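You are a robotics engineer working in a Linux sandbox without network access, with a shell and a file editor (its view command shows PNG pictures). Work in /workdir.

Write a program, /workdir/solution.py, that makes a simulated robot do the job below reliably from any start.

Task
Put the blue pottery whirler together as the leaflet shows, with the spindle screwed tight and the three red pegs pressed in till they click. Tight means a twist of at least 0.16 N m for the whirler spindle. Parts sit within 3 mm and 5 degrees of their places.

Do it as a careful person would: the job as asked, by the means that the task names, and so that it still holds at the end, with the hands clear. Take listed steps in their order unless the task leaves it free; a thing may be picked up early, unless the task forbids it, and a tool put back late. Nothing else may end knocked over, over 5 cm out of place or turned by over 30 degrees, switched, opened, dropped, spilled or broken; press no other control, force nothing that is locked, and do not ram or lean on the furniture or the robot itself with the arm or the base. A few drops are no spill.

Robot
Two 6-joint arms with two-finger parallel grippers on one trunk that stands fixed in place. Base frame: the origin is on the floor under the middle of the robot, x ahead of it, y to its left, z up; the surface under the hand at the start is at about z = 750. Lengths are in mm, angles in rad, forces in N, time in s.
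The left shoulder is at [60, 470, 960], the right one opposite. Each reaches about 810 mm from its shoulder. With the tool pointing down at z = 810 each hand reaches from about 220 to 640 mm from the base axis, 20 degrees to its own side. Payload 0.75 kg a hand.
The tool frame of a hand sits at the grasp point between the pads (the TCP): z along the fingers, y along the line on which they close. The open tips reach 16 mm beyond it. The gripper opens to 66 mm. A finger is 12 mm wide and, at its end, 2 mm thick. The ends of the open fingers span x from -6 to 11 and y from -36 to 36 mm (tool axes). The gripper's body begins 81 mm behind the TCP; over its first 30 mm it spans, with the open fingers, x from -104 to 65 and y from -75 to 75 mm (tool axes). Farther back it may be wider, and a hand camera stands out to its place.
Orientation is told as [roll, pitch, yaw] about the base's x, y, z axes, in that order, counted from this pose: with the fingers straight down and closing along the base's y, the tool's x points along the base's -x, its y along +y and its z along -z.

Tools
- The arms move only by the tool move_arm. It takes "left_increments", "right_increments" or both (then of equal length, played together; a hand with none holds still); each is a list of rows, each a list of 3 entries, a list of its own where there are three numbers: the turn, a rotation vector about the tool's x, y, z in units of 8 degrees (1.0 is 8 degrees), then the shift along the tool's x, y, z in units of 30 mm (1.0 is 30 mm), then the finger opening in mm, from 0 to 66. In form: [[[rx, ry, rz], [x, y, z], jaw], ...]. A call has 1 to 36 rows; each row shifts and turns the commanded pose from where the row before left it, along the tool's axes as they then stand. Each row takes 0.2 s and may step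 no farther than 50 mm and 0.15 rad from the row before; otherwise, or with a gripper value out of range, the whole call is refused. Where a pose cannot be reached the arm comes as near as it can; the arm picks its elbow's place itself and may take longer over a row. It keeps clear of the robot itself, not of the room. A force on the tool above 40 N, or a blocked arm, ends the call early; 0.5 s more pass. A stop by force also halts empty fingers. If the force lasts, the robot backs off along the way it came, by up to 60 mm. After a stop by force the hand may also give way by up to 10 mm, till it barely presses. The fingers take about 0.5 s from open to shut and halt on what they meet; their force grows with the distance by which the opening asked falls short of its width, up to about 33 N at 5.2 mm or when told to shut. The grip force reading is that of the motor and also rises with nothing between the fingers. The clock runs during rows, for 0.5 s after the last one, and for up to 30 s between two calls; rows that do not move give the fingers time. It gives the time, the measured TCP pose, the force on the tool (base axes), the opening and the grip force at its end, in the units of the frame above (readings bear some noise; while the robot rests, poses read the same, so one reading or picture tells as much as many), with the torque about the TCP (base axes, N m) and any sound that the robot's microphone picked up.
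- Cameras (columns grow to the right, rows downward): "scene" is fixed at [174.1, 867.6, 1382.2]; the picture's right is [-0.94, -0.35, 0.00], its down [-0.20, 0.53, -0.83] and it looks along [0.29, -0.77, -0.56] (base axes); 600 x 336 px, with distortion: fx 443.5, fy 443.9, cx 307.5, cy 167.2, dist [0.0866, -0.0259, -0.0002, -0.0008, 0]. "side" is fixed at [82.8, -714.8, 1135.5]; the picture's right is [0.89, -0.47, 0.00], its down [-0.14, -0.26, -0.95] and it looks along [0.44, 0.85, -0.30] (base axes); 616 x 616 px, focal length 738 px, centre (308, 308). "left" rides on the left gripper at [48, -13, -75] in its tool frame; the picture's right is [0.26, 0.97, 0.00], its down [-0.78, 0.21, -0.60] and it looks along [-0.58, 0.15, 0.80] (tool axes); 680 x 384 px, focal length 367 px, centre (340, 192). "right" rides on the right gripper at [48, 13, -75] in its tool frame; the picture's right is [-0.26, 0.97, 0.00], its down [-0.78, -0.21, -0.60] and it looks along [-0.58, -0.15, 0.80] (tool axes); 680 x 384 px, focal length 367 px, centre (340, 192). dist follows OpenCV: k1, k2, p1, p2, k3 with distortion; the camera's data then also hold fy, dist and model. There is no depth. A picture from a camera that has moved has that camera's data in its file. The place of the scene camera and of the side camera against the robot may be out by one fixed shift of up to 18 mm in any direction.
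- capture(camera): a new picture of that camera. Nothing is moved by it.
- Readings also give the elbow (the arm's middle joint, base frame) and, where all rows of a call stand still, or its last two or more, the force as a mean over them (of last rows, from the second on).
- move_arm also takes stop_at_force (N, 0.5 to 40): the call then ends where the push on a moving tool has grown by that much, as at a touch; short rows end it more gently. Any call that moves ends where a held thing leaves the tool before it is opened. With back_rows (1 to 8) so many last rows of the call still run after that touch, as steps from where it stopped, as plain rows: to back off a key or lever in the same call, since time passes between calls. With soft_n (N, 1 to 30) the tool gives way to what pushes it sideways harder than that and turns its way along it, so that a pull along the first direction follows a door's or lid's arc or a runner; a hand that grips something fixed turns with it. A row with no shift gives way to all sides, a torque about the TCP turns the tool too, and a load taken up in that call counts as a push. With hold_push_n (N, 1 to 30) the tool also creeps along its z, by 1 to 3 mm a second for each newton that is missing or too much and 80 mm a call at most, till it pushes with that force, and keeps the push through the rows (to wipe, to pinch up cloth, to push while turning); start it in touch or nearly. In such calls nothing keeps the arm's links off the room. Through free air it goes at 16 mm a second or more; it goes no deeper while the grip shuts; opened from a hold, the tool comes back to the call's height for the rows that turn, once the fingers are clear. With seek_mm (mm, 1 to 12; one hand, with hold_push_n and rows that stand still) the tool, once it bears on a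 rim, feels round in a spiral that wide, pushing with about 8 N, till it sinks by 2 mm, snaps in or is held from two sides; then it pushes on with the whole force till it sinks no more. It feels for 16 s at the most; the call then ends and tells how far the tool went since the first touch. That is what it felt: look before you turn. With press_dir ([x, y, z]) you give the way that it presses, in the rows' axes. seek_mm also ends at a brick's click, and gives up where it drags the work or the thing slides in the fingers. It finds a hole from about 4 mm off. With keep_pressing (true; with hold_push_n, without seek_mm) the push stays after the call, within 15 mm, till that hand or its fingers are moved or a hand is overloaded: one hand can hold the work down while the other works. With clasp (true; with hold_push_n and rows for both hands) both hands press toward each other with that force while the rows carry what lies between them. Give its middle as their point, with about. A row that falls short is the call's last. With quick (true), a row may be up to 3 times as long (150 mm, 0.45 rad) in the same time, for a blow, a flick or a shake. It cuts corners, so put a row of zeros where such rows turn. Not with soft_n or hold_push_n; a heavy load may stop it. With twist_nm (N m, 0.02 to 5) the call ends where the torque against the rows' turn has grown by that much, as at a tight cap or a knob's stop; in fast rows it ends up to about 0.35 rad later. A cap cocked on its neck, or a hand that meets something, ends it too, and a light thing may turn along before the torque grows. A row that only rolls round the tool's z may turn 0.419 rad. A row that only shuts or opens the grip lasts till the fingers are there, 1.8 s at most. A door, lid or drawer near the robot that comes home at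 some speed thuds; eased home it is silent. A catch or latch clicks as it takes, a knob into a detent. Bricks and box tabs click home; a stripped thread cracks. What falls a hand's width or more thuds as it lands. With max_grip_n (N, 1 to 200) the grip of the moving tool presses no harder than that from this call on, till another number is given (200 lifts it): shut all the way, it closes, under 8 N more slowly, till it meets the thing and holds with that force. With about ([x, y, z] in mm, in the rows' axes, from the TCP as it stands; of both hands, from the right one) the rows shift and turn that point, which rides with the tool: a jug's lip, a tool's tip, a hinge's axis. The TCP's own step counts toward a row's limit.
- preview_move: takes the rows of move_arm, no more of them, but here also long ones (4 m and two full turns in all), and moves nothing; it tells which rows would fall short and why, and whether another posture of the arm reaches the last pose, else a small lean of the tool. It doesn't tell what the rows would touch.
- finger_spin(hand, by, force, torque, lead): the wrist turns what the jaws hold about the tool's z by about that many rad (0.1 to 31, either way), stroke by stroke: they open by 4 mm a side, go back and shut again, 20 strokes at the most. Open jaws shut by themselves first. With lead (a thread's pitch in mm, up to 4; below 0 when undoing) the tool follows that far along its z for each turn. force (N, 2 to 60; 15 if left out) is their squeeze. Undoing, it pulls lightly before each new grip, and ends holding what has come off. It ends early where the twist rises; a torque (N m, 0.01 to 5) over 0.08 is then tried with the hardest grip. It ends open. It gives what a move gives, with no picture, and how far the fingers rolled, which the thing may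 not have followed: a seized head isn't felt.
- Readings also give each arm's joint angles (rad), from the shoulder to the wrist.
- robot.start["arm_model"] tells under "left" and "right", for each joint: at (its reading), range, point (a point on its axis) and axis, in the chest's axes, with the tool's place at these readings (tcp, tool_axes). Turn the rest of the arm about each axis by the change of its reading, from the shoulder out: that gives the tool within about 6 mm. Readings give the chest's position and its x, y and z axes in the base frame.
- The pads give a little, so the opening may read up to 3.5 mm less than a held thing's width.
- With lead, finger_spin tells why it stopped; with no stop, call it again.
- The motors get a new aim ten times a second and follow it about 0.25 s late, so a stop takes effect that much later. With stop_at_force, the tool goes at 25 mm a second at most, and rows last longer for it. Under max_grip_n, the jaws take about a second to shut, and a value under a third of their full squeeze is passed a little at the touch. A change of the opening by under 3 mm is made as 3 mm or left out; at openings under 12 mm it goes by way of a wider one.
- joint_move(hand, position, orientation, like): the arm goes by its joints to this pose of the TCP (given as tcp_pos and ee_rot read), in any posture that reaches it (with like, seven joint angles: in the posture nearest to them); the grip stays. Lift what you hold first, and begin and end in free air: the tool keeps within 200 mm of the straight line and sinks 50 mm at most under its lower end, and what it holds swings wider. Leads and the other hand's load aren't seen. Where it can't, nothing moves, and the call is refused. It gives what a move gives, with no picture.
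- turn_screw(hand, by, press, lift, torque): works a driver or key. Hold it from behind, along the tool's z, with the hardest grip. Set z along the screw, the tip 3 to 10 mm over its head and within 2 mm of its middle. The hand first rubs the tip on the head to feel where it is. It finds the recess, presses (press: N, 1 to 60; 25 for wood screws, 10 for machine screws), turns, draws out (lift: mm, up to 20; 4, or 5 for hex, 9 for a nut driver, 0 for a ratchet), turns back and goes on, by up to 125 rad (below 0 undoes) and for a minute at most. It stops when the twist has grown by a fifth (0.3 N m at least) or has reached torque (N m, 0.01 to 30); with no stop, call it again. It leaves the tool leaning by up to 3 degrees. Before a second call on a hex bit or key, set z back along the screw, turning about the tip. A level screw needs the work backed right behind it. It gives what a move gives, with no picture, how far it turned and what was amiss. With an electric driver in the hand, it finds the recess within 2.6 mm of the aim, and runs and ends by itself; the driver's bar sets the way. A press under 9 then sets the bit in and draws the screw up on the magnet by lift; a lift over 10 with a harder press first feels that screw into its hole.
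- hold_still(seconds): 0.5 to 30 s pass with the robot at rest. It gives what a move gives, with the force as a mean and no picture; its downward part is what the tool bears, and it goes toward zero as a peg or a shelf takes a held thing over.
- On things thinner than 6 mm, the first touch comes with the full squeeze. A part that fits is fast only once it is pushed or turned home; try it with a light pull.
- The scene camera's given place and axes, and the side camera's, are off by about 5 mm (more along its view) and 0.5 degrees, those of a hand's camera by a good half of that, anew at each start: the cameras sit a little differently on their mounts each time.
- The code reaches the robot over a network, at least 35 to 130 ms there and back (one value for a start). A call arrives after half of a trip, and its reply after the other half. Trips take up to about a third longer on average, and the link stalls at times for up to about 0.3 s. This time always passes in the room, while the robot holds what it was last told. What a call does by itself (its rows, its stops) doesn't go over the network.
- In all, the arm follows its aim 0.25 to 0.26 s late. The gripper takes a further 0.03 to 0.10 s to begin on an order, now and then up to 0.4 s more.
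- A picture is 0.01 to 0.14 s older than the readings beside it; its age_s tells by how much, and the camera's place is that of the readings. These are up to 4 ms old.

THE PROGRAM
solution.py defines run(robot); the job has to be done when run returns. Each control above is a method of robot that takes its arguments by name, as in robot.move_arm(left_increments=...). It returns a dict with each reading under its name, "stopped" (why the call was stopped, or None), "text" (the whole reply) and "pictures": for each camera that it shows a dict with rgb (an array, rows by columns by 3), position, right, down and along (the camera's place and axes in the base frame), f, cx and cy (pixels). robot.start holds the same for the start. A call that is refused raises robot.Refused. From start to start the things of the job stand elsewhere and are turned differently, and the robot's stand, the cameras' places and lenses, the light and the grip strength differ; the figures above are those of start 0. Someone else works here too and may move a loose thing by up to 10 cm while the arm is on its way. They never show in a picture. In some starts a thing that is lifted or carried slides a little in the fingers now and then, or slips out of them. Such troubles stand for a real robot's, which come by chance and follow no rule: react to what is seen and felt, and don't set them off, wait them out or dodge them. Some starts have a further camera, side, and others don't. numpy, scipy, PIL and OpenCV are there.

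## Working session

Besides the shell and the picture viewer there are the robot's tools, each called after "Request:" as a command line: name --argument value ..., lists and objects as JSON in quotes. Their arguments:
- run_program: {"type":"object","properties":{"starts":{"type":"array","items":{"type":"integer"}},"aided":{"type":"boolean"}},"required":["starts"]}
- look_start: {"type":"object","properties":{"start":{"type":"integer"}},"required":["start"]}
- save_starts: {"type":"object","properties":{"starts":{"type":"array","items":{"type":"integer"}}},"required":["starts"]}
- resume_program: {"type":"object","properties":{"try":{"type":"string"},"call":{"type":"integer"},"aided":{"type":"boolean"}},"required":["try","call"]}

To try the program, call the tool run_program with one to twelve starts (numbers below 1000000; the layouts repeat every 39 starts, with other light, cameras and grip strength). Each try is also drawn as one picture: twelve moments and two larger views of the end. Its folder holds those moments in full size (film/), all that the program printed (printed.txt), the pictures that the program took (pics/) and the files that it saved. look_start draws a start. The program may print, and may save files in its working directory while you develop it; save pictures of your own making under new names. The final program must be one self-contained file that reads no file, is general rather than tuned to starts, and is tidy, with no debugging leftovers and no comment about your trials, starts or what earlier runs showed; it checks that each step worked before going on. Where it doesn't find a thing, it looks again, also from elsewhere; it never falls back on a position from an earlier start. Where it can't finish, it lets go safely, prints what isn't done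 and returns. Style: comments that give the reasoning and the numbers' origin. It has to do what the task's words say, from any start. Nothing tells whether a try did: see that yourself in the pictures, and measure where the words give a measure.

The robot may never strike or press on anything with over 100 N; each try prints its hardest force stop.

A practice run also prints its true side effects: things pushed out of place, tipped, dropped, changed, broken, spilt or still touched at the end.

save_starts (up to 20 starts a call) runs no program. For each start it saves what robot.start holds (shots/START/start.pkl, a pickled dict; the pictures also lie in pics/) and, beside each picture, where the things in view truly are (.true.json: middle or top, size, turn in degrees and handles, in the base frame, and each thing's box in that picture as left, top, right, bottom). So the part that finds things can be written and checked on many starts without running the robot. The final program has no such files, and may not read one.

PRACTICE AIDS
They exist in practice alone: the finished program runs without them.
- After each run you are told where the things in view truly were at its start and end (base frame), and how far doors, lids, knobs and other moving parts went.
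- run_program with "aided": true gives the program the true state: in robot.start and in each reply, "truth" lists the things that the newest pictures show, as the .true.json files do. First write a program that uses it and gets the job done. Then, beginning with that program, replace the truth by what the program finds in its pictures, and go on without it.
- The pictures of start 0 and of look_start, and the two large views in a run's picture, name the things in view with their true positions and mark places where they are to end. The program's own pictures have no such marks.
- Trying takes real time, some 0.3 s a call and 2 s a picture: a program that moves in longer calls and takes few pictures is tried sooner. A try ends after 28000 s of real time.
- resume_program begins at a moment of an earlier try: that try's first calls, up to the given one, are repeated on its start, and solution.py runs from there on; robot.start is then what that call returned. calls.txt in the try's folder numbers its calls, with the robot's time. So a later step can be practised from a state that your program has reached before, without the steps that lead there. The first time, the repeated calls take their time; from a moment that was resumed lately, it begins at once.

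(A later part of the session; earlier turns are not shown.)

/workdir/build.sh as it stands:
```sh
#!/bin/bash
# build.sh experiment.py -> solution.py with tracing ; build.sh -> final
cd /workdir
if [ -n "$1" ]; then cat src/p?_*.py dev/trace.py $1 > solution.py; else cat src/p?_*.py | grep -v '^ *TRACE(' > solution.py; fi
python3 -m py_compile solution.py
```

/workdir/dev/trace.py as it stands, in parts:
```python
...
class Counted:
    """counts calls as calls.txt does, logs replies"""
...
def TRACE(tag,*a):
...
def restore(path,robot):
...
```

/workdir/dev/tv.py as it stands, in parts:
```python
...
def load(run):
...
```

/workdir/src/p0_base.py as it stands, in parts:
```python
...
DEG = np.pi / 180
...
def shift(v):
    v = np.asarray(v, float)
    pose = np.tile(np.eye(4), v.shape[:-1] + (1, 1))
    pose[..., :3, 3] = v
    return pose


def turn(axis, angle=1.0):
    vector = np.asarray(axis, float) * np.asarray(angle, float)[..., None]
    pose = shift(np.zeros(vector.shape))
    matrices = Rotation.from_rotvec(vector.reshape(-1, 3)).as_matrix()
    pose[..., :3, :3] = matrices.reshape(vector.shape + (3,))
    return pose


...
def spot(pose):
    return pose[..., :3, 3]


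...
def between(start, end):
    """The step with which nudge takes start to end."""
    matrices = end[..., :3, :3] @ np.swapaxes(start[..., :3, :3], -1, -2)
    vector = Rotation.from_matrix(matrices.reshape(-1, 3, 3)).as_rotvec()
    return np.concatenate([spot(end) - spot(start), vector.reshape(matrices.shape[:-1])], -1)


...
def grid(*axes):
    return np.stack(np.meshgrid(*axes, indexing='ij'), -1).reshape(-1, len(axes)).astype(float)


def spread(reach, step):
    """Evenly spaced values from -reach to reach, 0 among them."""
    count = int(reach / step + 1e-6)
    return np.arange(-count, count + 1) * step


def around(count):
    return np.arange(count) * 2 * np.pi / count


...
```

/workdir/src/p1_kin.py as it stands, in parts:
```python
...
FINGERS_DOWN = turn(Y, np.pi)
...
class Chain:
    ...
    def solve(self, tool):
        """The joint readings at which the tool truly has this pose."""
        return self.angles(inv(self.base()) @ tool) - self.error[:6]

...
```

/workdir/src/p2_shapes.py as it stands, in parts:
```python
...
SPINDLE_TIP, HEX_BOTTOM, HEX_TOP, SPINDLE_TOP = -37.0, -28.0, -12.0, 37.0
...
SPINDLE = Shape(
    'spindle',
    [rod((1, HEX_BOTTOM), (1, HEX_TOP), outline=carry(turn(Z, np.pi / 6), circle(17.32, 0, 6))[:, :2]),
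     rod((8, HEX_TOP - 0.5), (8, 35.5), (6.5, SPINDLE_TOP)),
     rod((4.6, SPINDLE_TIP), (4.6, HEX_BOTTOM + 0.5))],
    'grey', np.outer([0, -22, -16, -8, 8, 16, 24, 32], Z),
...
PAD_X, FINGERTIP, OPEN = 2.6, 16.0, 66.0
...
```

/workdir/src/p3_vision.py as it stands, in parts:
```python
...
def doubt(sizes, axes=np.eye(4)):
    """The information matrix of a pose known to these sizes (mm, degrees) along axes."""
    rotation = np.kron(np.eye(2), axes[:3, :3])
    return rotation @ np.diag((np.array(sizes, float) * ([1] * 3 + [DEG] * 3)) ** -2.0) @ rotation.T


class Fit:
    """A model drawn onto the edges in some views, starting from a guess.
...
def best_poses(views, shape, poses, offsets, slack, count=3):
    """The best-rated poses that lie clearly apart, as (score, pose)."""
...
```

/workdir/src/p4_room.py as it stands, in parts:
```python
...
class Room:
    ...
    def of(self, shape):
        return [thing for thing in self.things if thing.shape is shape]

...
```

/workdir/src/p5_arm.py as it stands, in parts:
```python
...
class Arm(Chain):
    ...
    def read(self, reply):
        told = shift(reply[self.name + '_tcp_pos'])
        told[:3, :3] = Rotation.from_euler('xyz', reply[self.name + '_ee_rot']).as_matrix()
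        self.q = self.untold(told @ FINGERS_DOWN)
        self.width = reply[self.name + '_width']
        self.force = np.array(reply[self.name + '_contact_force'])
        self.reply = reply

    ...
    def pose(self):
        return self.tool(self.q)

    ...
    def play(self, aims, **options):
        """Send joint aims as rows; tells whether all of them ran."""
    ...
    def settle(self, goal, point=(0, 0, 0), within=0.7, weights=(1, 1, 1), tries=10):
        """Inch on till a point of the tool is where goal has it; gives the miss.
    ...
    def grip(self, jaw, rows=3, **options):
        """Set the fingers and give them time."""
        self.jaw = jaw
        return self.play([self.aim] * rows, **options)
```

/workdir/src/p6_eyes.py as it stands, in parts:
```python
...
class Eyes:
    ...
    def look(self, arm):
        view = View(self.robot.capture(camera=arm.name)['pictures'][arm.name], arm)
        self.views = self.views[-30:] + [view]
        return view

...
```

```bash
cd /workdir; cat > /tmp/t.py <<'E'
exec(open('/workdir/dev/tv.py').read())
L=pickle.load(open('/workdir/runs/016_start0/log.pkl','rb'))
print(set(k for l in L for k in l[3]))
for l in L:
    for line in l[3]['text'].split('\n'):
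        if not line.startswith(('left','right','chest','clock')): print(l[0],line)
A,V,F=load('016_start0')
for v in V[-8:]:
    poses=shift([460,110.2,821])@turn(Z,around(72)[:12])
    gs=best_poses([v],SPINDLE,poses,grid(spread(2,1),spread(2,1),np.arange(-3,8,1.5)),1,1)[0][1]
    f=Fit(SPINDLE,gs,[v],doubt([.5,.5,3,1,1,10]),1.5);print(spot(f.pose),np.arctan2(f.pose[1,0],f.pose[0,0])/DEG%60,f.match)
E
python3 /tmp/t.py
cat > dev/e12.py <<'E'
def run(robot):
    robot=Counted(robot)
    e=restore('/workdir/runs/016_start0/state_130.pkl',robot)
    L=e.left;sp=e.room.of(SPINDLE)[0];v=e.look(L)
    poses=sp.pose@turn(Z,around(72)[:12])
    gs=best_poses([v],SPINDLE,poses,grid(spread(3,1),spread(3,1),np.arange(-3,8,1.5)),1,1)[0][1]
    f=Fit(SPINDLE,gs,[v],doubt([.5,.5,3,1,1,10]),1.5);TRACE('spindle',f)
    tools=f.pose@shift((HEX_BOTTOM+3+FINGERTIP)*Z)@turn(Z,around(6)+np.pi/6)@FINGERS_DOWN
    q=L.solve(tools);k=np.abs(q[:,5]-2).argmin();g=tools[k]
    L.jaw=46;e.line(L,shift(70*Z)@g);e.line(L,shift(10*Z)@g);m=L.settle(g,within=1);TRACE('at',m,L.q)
    def roll(to,step,**o):
        n=int(abs(to-L.aim[5])/step)+1;aims=np.tile(L.aim,(n,1));aims[:,5]=np.linspace(L.aim[5],to,n+1)[1:]
        return L.play(list(aims),**o)
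    def rep(t): TRACE(t,between(g,L.pose)[:3],L.q[5]*1000,(L.aim[5]-L.q[5])*1000,L.width,np.array(L.reply['left_torque']),L.force,L.reply['left_gripper_force'],L.reply['stopped'],[l for l in L.reply['text'].split('\n') if not l.startswith(('left','right','chest','clock'))])
    L.grip(0,4);rep('shut')
    for i in range(30):
        roll(L.aim[5]-.02,.03);rep('tighten')
    roll(L.q[5],.05);rep('relax')
    L.grip(46,3);e.line(L,shift(70*Z)@L.pose);v=e.look(L)
    poses=sp.pose@turn(Z,around(72)[:12])
    gs=best_poses([v],SPINDLE,poses,grid(spread(3,1),spread(3,1),np.arange(-3,8,1.5)),1,1)[0][1]
    f2=Fit(SPINDLE,gs,[v],doubt([.5,.5,3,1,1,10]),1.5);TRACE('spindle',f2,between(f.pose,f2.pose)[5]/DEG)
    TRACE('step',e)
E
./build.sh dev/e12.py
```

```text
{'right_ee_rot', 'chest axes', "right joints allow a turn about the tool's z of", 'left_width', 'right_gripper_force', 'clock', 'right_width', 'left_joint angles', 'stopped', 'chest position', "left joints allow a turn about the tool's z of", 'right_torque', 'left_gripper_force', 'right_mean force', 'left_contact_force', 'left_tcp_pos', 'right_elbow', 'left_ee_rot', 'left_elbow', 'left_mean force', 'text', 'stopped in row 3 (left hand)', 'right_contact_force', 'right_tcp_pos', 'left_torque', 'right_joint angles'}
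116 stopped in row 3 (left hand): the torque grew by the amount asked; the commanded pose is now the measured one
[460.7  110.49 825.43] 58.71304023572137 0.7815126050420168
[460.94 110.11 826.54] 55.27738072536351 0.7524752475247525
[460.86 109.65 825.07] 49.947911734690386 0.8645833333333334
[460.81 109.93 824.12] 40.32606457240785 0.8556701030927835
[460.64 110.04 822.38] 31.755372297344756 0.9285714285714286
[460.04 110.33 821.1 ] 26.914593517339288 0.85
[459.87 110.24 819.92] 29.200564434980954 0.898989898989899
[459.84 110.12 819.04] 19.565884638686622 0.9243697478991597
```

Request:
resume_program --try "runs/016_start0" --call 130

```text
start 0: the program ran to its end; ended at 336 s after 42 calls; force stops 0; side effects: none; picture: runs/017_start0/film.png
truly, at the start (base frame, mm): bearing washer middle [360.0, -115.0, 779.0], turned 90.0 degrees; ball ring middle [435.0, -115.0, 780.0], turned 90.0 degrees; bearing washer middle [510.0, -115.0, 779.0], turned 90.0 degrees; spoked whirler head middle [488.0, 314.0, 770.0], turned -133.0 degrees; whirler spindle middle [315.0, -166.0, 763.0], turned 85.0 degrees; centring peg middle [334.0, 22.0, 758.0], turned -149.0 degrees; centring peg middle [316.0, 171.0, 758.0], turned -140.0 degrees; centring peg middle [641.0, -187.0, 758.0], turned 162.0 degrees; whirler parts board middle [450.0, -85.0, 765.0], turned -90.0 degrees; cast whirler foot middle [460.0, 115.0, 771.0], turned -90.0 degrees
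truly, at the end (base frame, mm): bearing washer middle [360.0, -115.0, 779.0], turned 90.0 degrees; ball ring middle [435.0, -115.0, 780.0], turned 90.0 degrees; bearing washer middle [510.0, -115.0, 779.0], turned 90.0 degrees; spoked whirler head middle [488.0, 314.0, 770.0], turned -133.0 degrees; whirler spindle middle [460.0, 117.0, 821.0], turned 81.0 degrees; centring peg middle [334.0, 22.0, 758.0], turned -149.0 degrees; centring peg middle [316.0, 171.0, 758.0], turned -140.0 degrees; centring peg middle [641.0, -187.0, 758.0], turned 162.0 degrees; cast whirler foot middle [460.0, 117.0, 771.0], turned -113.0 degrees; whirler parts board middle [450.0, -85.0, 765.0], turned -90.0 degrees; leaflet middle [756.0, 176.0, 883.0], turned -84.0 degrees
```

```bash
cd /workdir; cat runs/017_start0/trace.txt | cut -c1-200
```

```text
#130 t0 c1 restore left [-1.93  3.92 -5.4  -2.5   2.21 16.47] 0.00 None
#130 t0 c1 restore right [-1.45  4.56 -5.18  2.04  5.67 -1.26] 0.00 None
#131 t0 c1 spindle [spindle [460.4  110.39 819.57] z[-0.    0.01  1.  ] m0.91 v1.00 t0.92]
#137 t305 c1 at [ 0.13  0.01 -0.49 -0.    0.   -0.  ] [ 0.72  0.81  1.15 -0.    1.2   1.61]
#138 t306 c1 shut [-0.53  0.39  0.48] 1607.29 -23.50 29.40 [0.13 0.39 0.03] [ 3.7 -3.2  4. ] 32.90 None []
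#139 t307 c1 tighten [-0.53  0.39  0.48] 1607.29 -43.50 29.40 [0.22 0.39 0.36] [ 3.8 -3.3  3.1] 33.00 None []
#140 t308 c1 tighten [-0.53  0.39  0.49] 1578.17 -34.37 29.40 [0.26 0.39 0.41] [ 6.7 -5.9  4.2] 33.20 None []
#141 t309 c1 tighten [-0.63  0.39  0.59] 1557.56 -33.77 29.40 [-0.03 -0.28  0.39] [-5.5  3.5  0. ] 33.80 None []
#142 t310 c1 tighten [-0.52  0.48  0.4 ] 1536.48 -32.68 29.40 [0.08 0.   0.38] [ 0.9 -1.7  0.9] 33.30 None []
#143 t311 c1 tighten [-0.62  0.48  0.51] 1520.72 -36.93 29.40 [0.2  0.   0.39] [ 1.9 -3.1  0.2] 33.00 None []
#144 t311 c2 tighten [-0.61  0.49  0.51] 1500.34 -36.55 29.40 [ 0.05 -0.09  0.38] [-1.9  0.7  0. ] 33.10 None []
#145 t312 c2 tighten [-0.62  0.49  0.51] 1481.52 -37.72 29.40 [ 0.01 -0.14  0.37] [-3.9  2.3  0.7] 33.10 None []
#146 t313 c2 tighten [-0.71  0.59  0.5 ] 1466.24 -42.44 29.40 [-0.11 -0.19  0.57] [-6.   4.5  0.3] 33.00 None []
#147 t314 c2 tighten [-0.71  0.69  0.5 ] 1450.27 -46.48 29.40 [-0.18 -0.01  0.7 ] [-5.5  4.5 -0.6] 32.50 None []
#148 t314 c2 tighten [-0.71  0.9   0.49] 1431.41 -47.62 29.40 [ 0.01 -0.14  0.56] [-5.4  3.3 -1. ] 33.00 None []
#149 t315 c2 tighten [-0.81  1.3   0.58] 1408.50 -44.71 29.40 [-0.21 -0.1   0.66] [-5.8  4.1 -0.2] 33.20 None []
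#150 t316 c2 tighten [-0.7   1.5   0.58] 1392.32 -48.53 29.40 [-0.23 -0.02  0.66] [-5.8  3.   1.1] 33.00 None []
#151 t317 c2 tighten [-0.4   1.39  0.49] 1370.10 -46.31 29.40 [0.28 0.18 0.78] [ 2.8 -4.1  2.1] 32.90 None []
#152 t318 c2 tighten [-0.5   1.5   0.58] 1345.26 -41.47 29.40 [0.15 0.25 0.62] [ 1.7 -0.6  2.2] 33.20 None []
#153 t319 c2 tighten [-0.4   1.6   0.57] 1328.60 -44.80 29.40 [-0.39 -0.14  0.68] [-8.6  6.9 -0.2] 32.50 None []
#154 t320 c2 tighten [-0.    1.5   0.38] 1316.80 -53.00 29.40 [0.3  0.25 0.83] [ 4.4 -5.4  4.3] 33.20 None []
#155 t320 c2 tighten [0.3  1.29 0.39] 1294.35 -50.56 29.40 [0.34 0.23 0.8 ] [ 5.7 -6.1  4.6] 32.30 None []
#156 t321 c2 tighten [0.3  1.39 0.39] 1274.91 -51.12 29.40 [-0.13 -0.01  0.73] [-3.2  1.3  1. ] 33.00 None []
#157 t322 c2 tighten [0.4  1.49 0.49] 1252.68 -48.88 29.40 [-0.13 -0.01  0.7 ] [-3.2  1.5  0.8] 33.00 None []
#158 t323 c2 tighten [-0.09  1.9   0.47] 1220.96 -37.17 29.40 [0.04 0.18 0.57] [0. 0. 2.] 33.20 None []
#159 t324 c2 tighten [0.1  1.8  0.47] 1205.82 -42.03 29.40 [0.17 0.06 0.72] [-1.5  0.6  0.9] 33.20 None []
#160 t324 c2 tighten [0.21 1.8  0.48] 1189.65 -45.86 29.70 [0.17 0.04 0.72] [-1.7 -0.3  0.8] 33.10 None []
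#161 t325 c2 tighten [0.31 1.8  0.48] 1171.49 -47.70 29.70 [-0.01 -0.1   0.71] [-1.9  1.2  0.4] 33.30 None []
#162 t326 c2 tighten [0.81 1.69 0.29] 1150.11 -46.32 29.70 [0.3  0.12 0.82] [ 5.8 -7.1  4.2] 32.50 None []
#163 t327 c2 tighten [0.81 1.79 0.28] 1126.48 -42.69 29.70 [-0.19 -0.03  0.72] [-3.8  1.9  0.6] 32.60 None []
#164 t328 c2 tighten [0.71 1.89 0.38] 1112.65 -48.86 29.70 [-0.21 -0.03  0.67] [-3.6  1.7 -0.5] 33.10 None []
#165 t328 c2 tighten [0.71 2.09 0.38] 1091.65 -47.86 29.70 [-0.1  -0.01  0.72] [-0.4  0.   0.6] 32.70 None []
#166 t329 c2 tighten [1.   1.89 0.28] 1072.21 -48.42 29.70 [0.32 0.12 0.78] [ 6.3 -6.7  2.8] 33.30 None []
#167 t330 c2 tighten [0.41 2.2  0.37] 1041.52 -37.73 29.70 [-0.08 -0.09  0.61] [-2.4  0.6  0.7] 33.20 None []
#168 t331 c2 tighten [0.61 2.2  0.28] 1027.16 -43.37 29.70 [0.31 0.13 0.78] [ 5.6 -6.   2.4] 32.80 None []
#169 t332 c2 relax [0.61 2.09 0.28] 1040.47 -13.31 29.70 [ 0.07  0.15 -0.04] [ 3.  -2.   2.3] 32.50 None []
#172 t336 c2 spindle [spindle [461.74 112.88 817.17] z[0.02 0.01 1.  ] m0.83 v1.00 t0.97] 30.09
#172 t336 c2 step <<run_path>.Hands object at 0x7efc15abe3c0>
```

```bash
cd /workdir; cat build.sh; wc -l src/* dev/*; cat src/p0_base.py src/p1_kin.py
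```

```text
#!/bin/bash
# build.sh experiment.py -> solution.py with tracing ; build.sh -> final
cd /workdir
if [ -n "$1" ]; then cat src/p?_*.py dev/trace.py $1 > solution.py; else cat src/p?_*.py | grep -v '^ *TRACE(' > solution.py; fi
python3 -m py_compile solution.py
      119 src/p0_base.py
       80 src/p1_kin.py
      205 src/p2_shapes.py
      246 src/p3_vision.py
      123 src/p4_room.py
      113 src/p5_arm.py
      301 src/p6_eyes.py
      121 src/p7_hands.py
       16 dev/an1.py
       47 dev/an2.py
       32 dev/an3.py
       22 dev/an4.py
       20 dev/crops.py
       47 dev/e1.py
       45 dev/e10.py
       61 dev/e11.py
       23 dev/e12.py
       46 dev/e2.py
       25 dev/e3.py
       55 dev/e4.py
       31 dev/e5.py
        7 dev/e6.py
        9 dev/e7.py
       19 dev/e8.py
       37 dev/e9.py
       42 dev/fing.py
       24 dev/geo1.py
       38 dev/geo2.py
       41 dev/geo3.py
       49 dev/geo4.py
       30 dev/geo5.py
       19 dev/geo6.py
       66 dev/kin.py
        9 dev/last.py
       22 dev/plan1.py
       94 dev/sfm.py
      795 dev/sfm_004_start0.pkl
      659 dev/sfm_004_start5.pkl
       50 dev/shapes.py
       21 dev/sheet.py
       49 dev/trace.py
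       43 dev/tv.py
     6299 dev/views_004_start0.pkl
     1380 dev/views_004_start5.pkl
       39 dev/vis.py
    11619 total
"""Put the pottery whirler together as its leaflet shows.

Order of the leaflet: foot, spindle (screwed in), washer, ball ring, washer,
head, three pegs (pressed in).

The arms are soft and their readings are degrees off, so the program first
calibrates each arm and its camera by looking at the foot from several sides.
Parts are found by fitting the edges of their models to the hand cameras'
pictures: on the table before each grip, in the fingers before each fitting,
and on the whirler afterwards. Lengths are in mm, angles in rad, forces in N.
A pose is a 4 x 4 matrix in the base frame; most helpers take stacks of them.
"""
import itertools

import cv2
import numpy as np
from numpy.linalg import inv, norm
from scipy.spatial.transform import Rotation

X, Y, Z = np.eye(3)
DEG = np.pi / 180
TABLE = 750.0  # The task's table height; calibration makes it exact by definition.


class Trouble(Exception):
    """A step did not work out; the caller looks again and retries, or gives up."""


# ------------------------------------------------------------------ geometry

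def unit(v):
    return v / np.maximum(norm(v, axis=-1, keepdims=True), 1e-12)


def shift(v):
    v = np.asarray(v, float)
    pose = np.tile(np.eye(4), v.shape[:-1] + (1, 1))
    pose[..., :3, 3] = v
    return pose


def turn(axis, angle=1.0):
    vector = np.asarray(axis, float) * np.asarray(angle, float)[..., None]
    pose = shift(np.zeros(vector.shape))
    matrices = Rotation.from_rotvec(vector.reshape(-1, 3)).as_matrix()
    pose[..., :3, :3] = matrices.reshape(vector.shape + (3,))
    return pose


def frame(axes, origin):
    """The pose whose axes are nearest to the given (rounded) columns."""
    u, _, vt = np.linalg.svd(axes)
    pose = shift(origin)
    pose[:3, :3] = u @ vt
    return pose


def spot(pose):
    return pose[..., :3, 3]


def carry(pose, points):
    return points @ np.swapaxes(pose[..., :3, :3], -1, -2) + pose[..., None, :3, 3]


def nudge(pose, step):
    """Shift a pose by step[:3] and turn it about its origin by step[3:] (base axes)."""
    moved = turn(step[..., 3:]) @ pose
    moved[..., :3, 3] = spot(pose) + step[..., :3]
    return moved


def between(start, end):
    """The step with which nudge takes start to end."""
    matrices = end[..., :3, :3] @ np.swapaxes(start[..., :3, :3], -1, -2)
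    vector = Rotation.from_matrix(matrices.reshape(-1, 3, 3)).as_rotvec()
    return np.concatenate([spot(end) - spot(start), vector.reshape(matrices.shape[:-1])], -1)


def aligned(place, pose):
    """place, turned about its own z to be as like pose as it can be."""
    m = inv(place) @ pose
    return place @ turn(Z, np.arctan2(m[1, 0] - m[0, 1], m[0, 0] + m[1, 1]))


def lean(pose):
    """The angle between a pose's z and the vertical."""
    return np.arccos(np.clip(pose[..., 2, 2], -1, 1))


def apart(a, b):
    """The level distance between points."""
    return norm((a - b)[..., :2], axis=-1)


def grid(*axes):
    return np.stack(np.meshgrid(*axes, indexing='ij'), -1).reshape(-1, len(axes)).astype(float)


def spread(reach, step):
    """Evenly spaced values from -reach to reach, 0 among them."""
    count = int(reach / step + 1e-6)
    return np.arange(-count, count + 1) * step


def around(count):
    return np.arange(count) * 2 * np.pi / count


def scattered(total, count):
    """Up to count indices, spread by the golden ratio so that no pattern is missed."""
    return np.unique(np.int32(np.arange(count) * 0.618034 % 1 * total))


def circle(radius, height, count):
    angles = around(count)
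    return np.c_[radius * np.cos(angles), radius * np.sin(angles), np.full(count, float(height))]


# ---------------------------------------------------------------- kinematics

# Link lengths, the upper arm's built-in bend and the ranges are those of
# robot.start["arm_model"]. The elbow is kept from stretching and the wrist from
# straightening, because near those singular postures the arm does not follow well.
UPPER_ARM, BEND, FOREARM, HAND = 305.85, 0.196, 300.0, 199.7
LOWEST = np.array([-1.7, -1.6, 0.55, -2.7, 0.28, -2.95])
HIGHEST = np.array([1.7, 1.17, 2.7, 2.7, 2.05, 2.95])
FINGERS_DOWN = turn(Y, np.pi)

# How far an arm may be from its model: joint zeros (the task speaks of 2 to 6
# degrees in all), the camera on its mount (half of 5 mm and 0.5 degrees, with a
# reserve), and the shoulder against the table.
ERROR_SIZES = np.r_[np.array([1.5, 1.5, 1.5, 3, 2, 2.5]) * DEG, [3.0] * 3, [0.3 * DEG] * 3, 1.0, 1.0, 3.0, [0.2 * DEG] * 2, 1e-5]


class Chain:
    """One arm's geometry: as the robot reckons it, and as calibration finds it."""

    def __init__(self, name):
        self.side = s = {'left': -1.0, 'right': 1.0}[name]
        self.shoulder = shift([60, -470 * s, 960])
        # The camera's place on the gripper, as given in the task.
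        axes = [[-0.256 * s, 0.9667, 0], [-0.7756, -0.2054 * s, -0.597], [-0.577, -0.1528 * s, 0.8023]]
        self.mount = frame(np.transpose(axes), [48.2, 12.8 * s, -74.7])
        self.error = np.zeros(len(ERROR_SIZES))

    def links(self, q):
        """Elbow, wrist and tool, from the shoulder."""
        upper = turn(Z, self.side * q[..., 0]) @ turn(Y, q[..., 1] + BEND)
        elbow = upper @ shift(Z * UPPER_ARM) @ turn(Y, q[..., 2] - BEND)
        wrist = elbow @ shift(Z * FOREARM) @ turn(Z, self.side * q[..., 3])
        tool = wrist @ turn(Y, q[..., 4]) @ turn(Z, self.side * q[..., 5]) @ shift(Z * HAND)
        return elbow, wrist, tool

    def angles(self, tool):
        """The inverse of links (elbow up, wrist bent forward), and whether it reaches."""
        wrist = spot(tool) - HAND * tool[..., :3, 2]
        cosine = ((wrist ** 2).sum(-1) - UPPER_ARM ** 2 - FOREARM ** 2) / (2 * UPPER_ARM * FOREARM)
        fold = np.arccos(np.clip(cosine, -1, 1))
        waist = np.arctan2(wrist[..., 1], wrist[..., 0])
        pitch = (np.arctan2(norm(wrist[..., :2], axis=-1), wrist[..., 2])
                 - np.arctan2(FOREARM * np.sin(fold), UPPER_ARM + FOREARM * np.cos(fold)))
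        rest = turn(Y, -pitch - fold) @ turn(Z, -waist) @ tool
        return np.stack([self.side * waist, pitch - BEND, fold + BEND,
                         self.side * np.arctan2(rest[..., 1, 2], rest[..., 0, 2]), lean(rest),
                         self.side * np.arctan2(rest[..., 2, 1], -rest[..., 2, 0])], -1)

    def told(self, q):
        """The tool pose that the robot would report at these joint readings."""
        return self.shoulder @ self.links(q)[2]

    def untold(self, pose):
        return self.angles(inv(self.shoulder) @ pose)

    def base(self, error=None):
        return nudge(self.shoulder, (self.error if error is None else error)[12:])

    def tool(self, q, error=None):
        """Where the tool truly is at these joint readings."""
        error = self.error if error is None else error
        return self.base(error) @ self.links(q + error[:6])[2]

    def lens(self, error=None):
        """The camera in the tool's frame."""
        return nudge(self.mount, (self.error if error is None else error)[6:12])

    def camera(self, q, error=None):
        return self.tool(q, error) @ self.lens(error)

    def solve(self, tool):
        """The joint readings at which the tool truly has this pose."""
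        return self.angles(inv(self.base()) @ tool) - self.error[:6]

    def leeway(self, q):
        """How far inside the allowed ranges a posture lies; below 0 it is out."""
        room = np.minimum(q - LOWEST, HIGHEST - q).min(-1)
        return np.where(q[..., 2] + self.error[2] > BEND + 0.2, room, -1.0)
```

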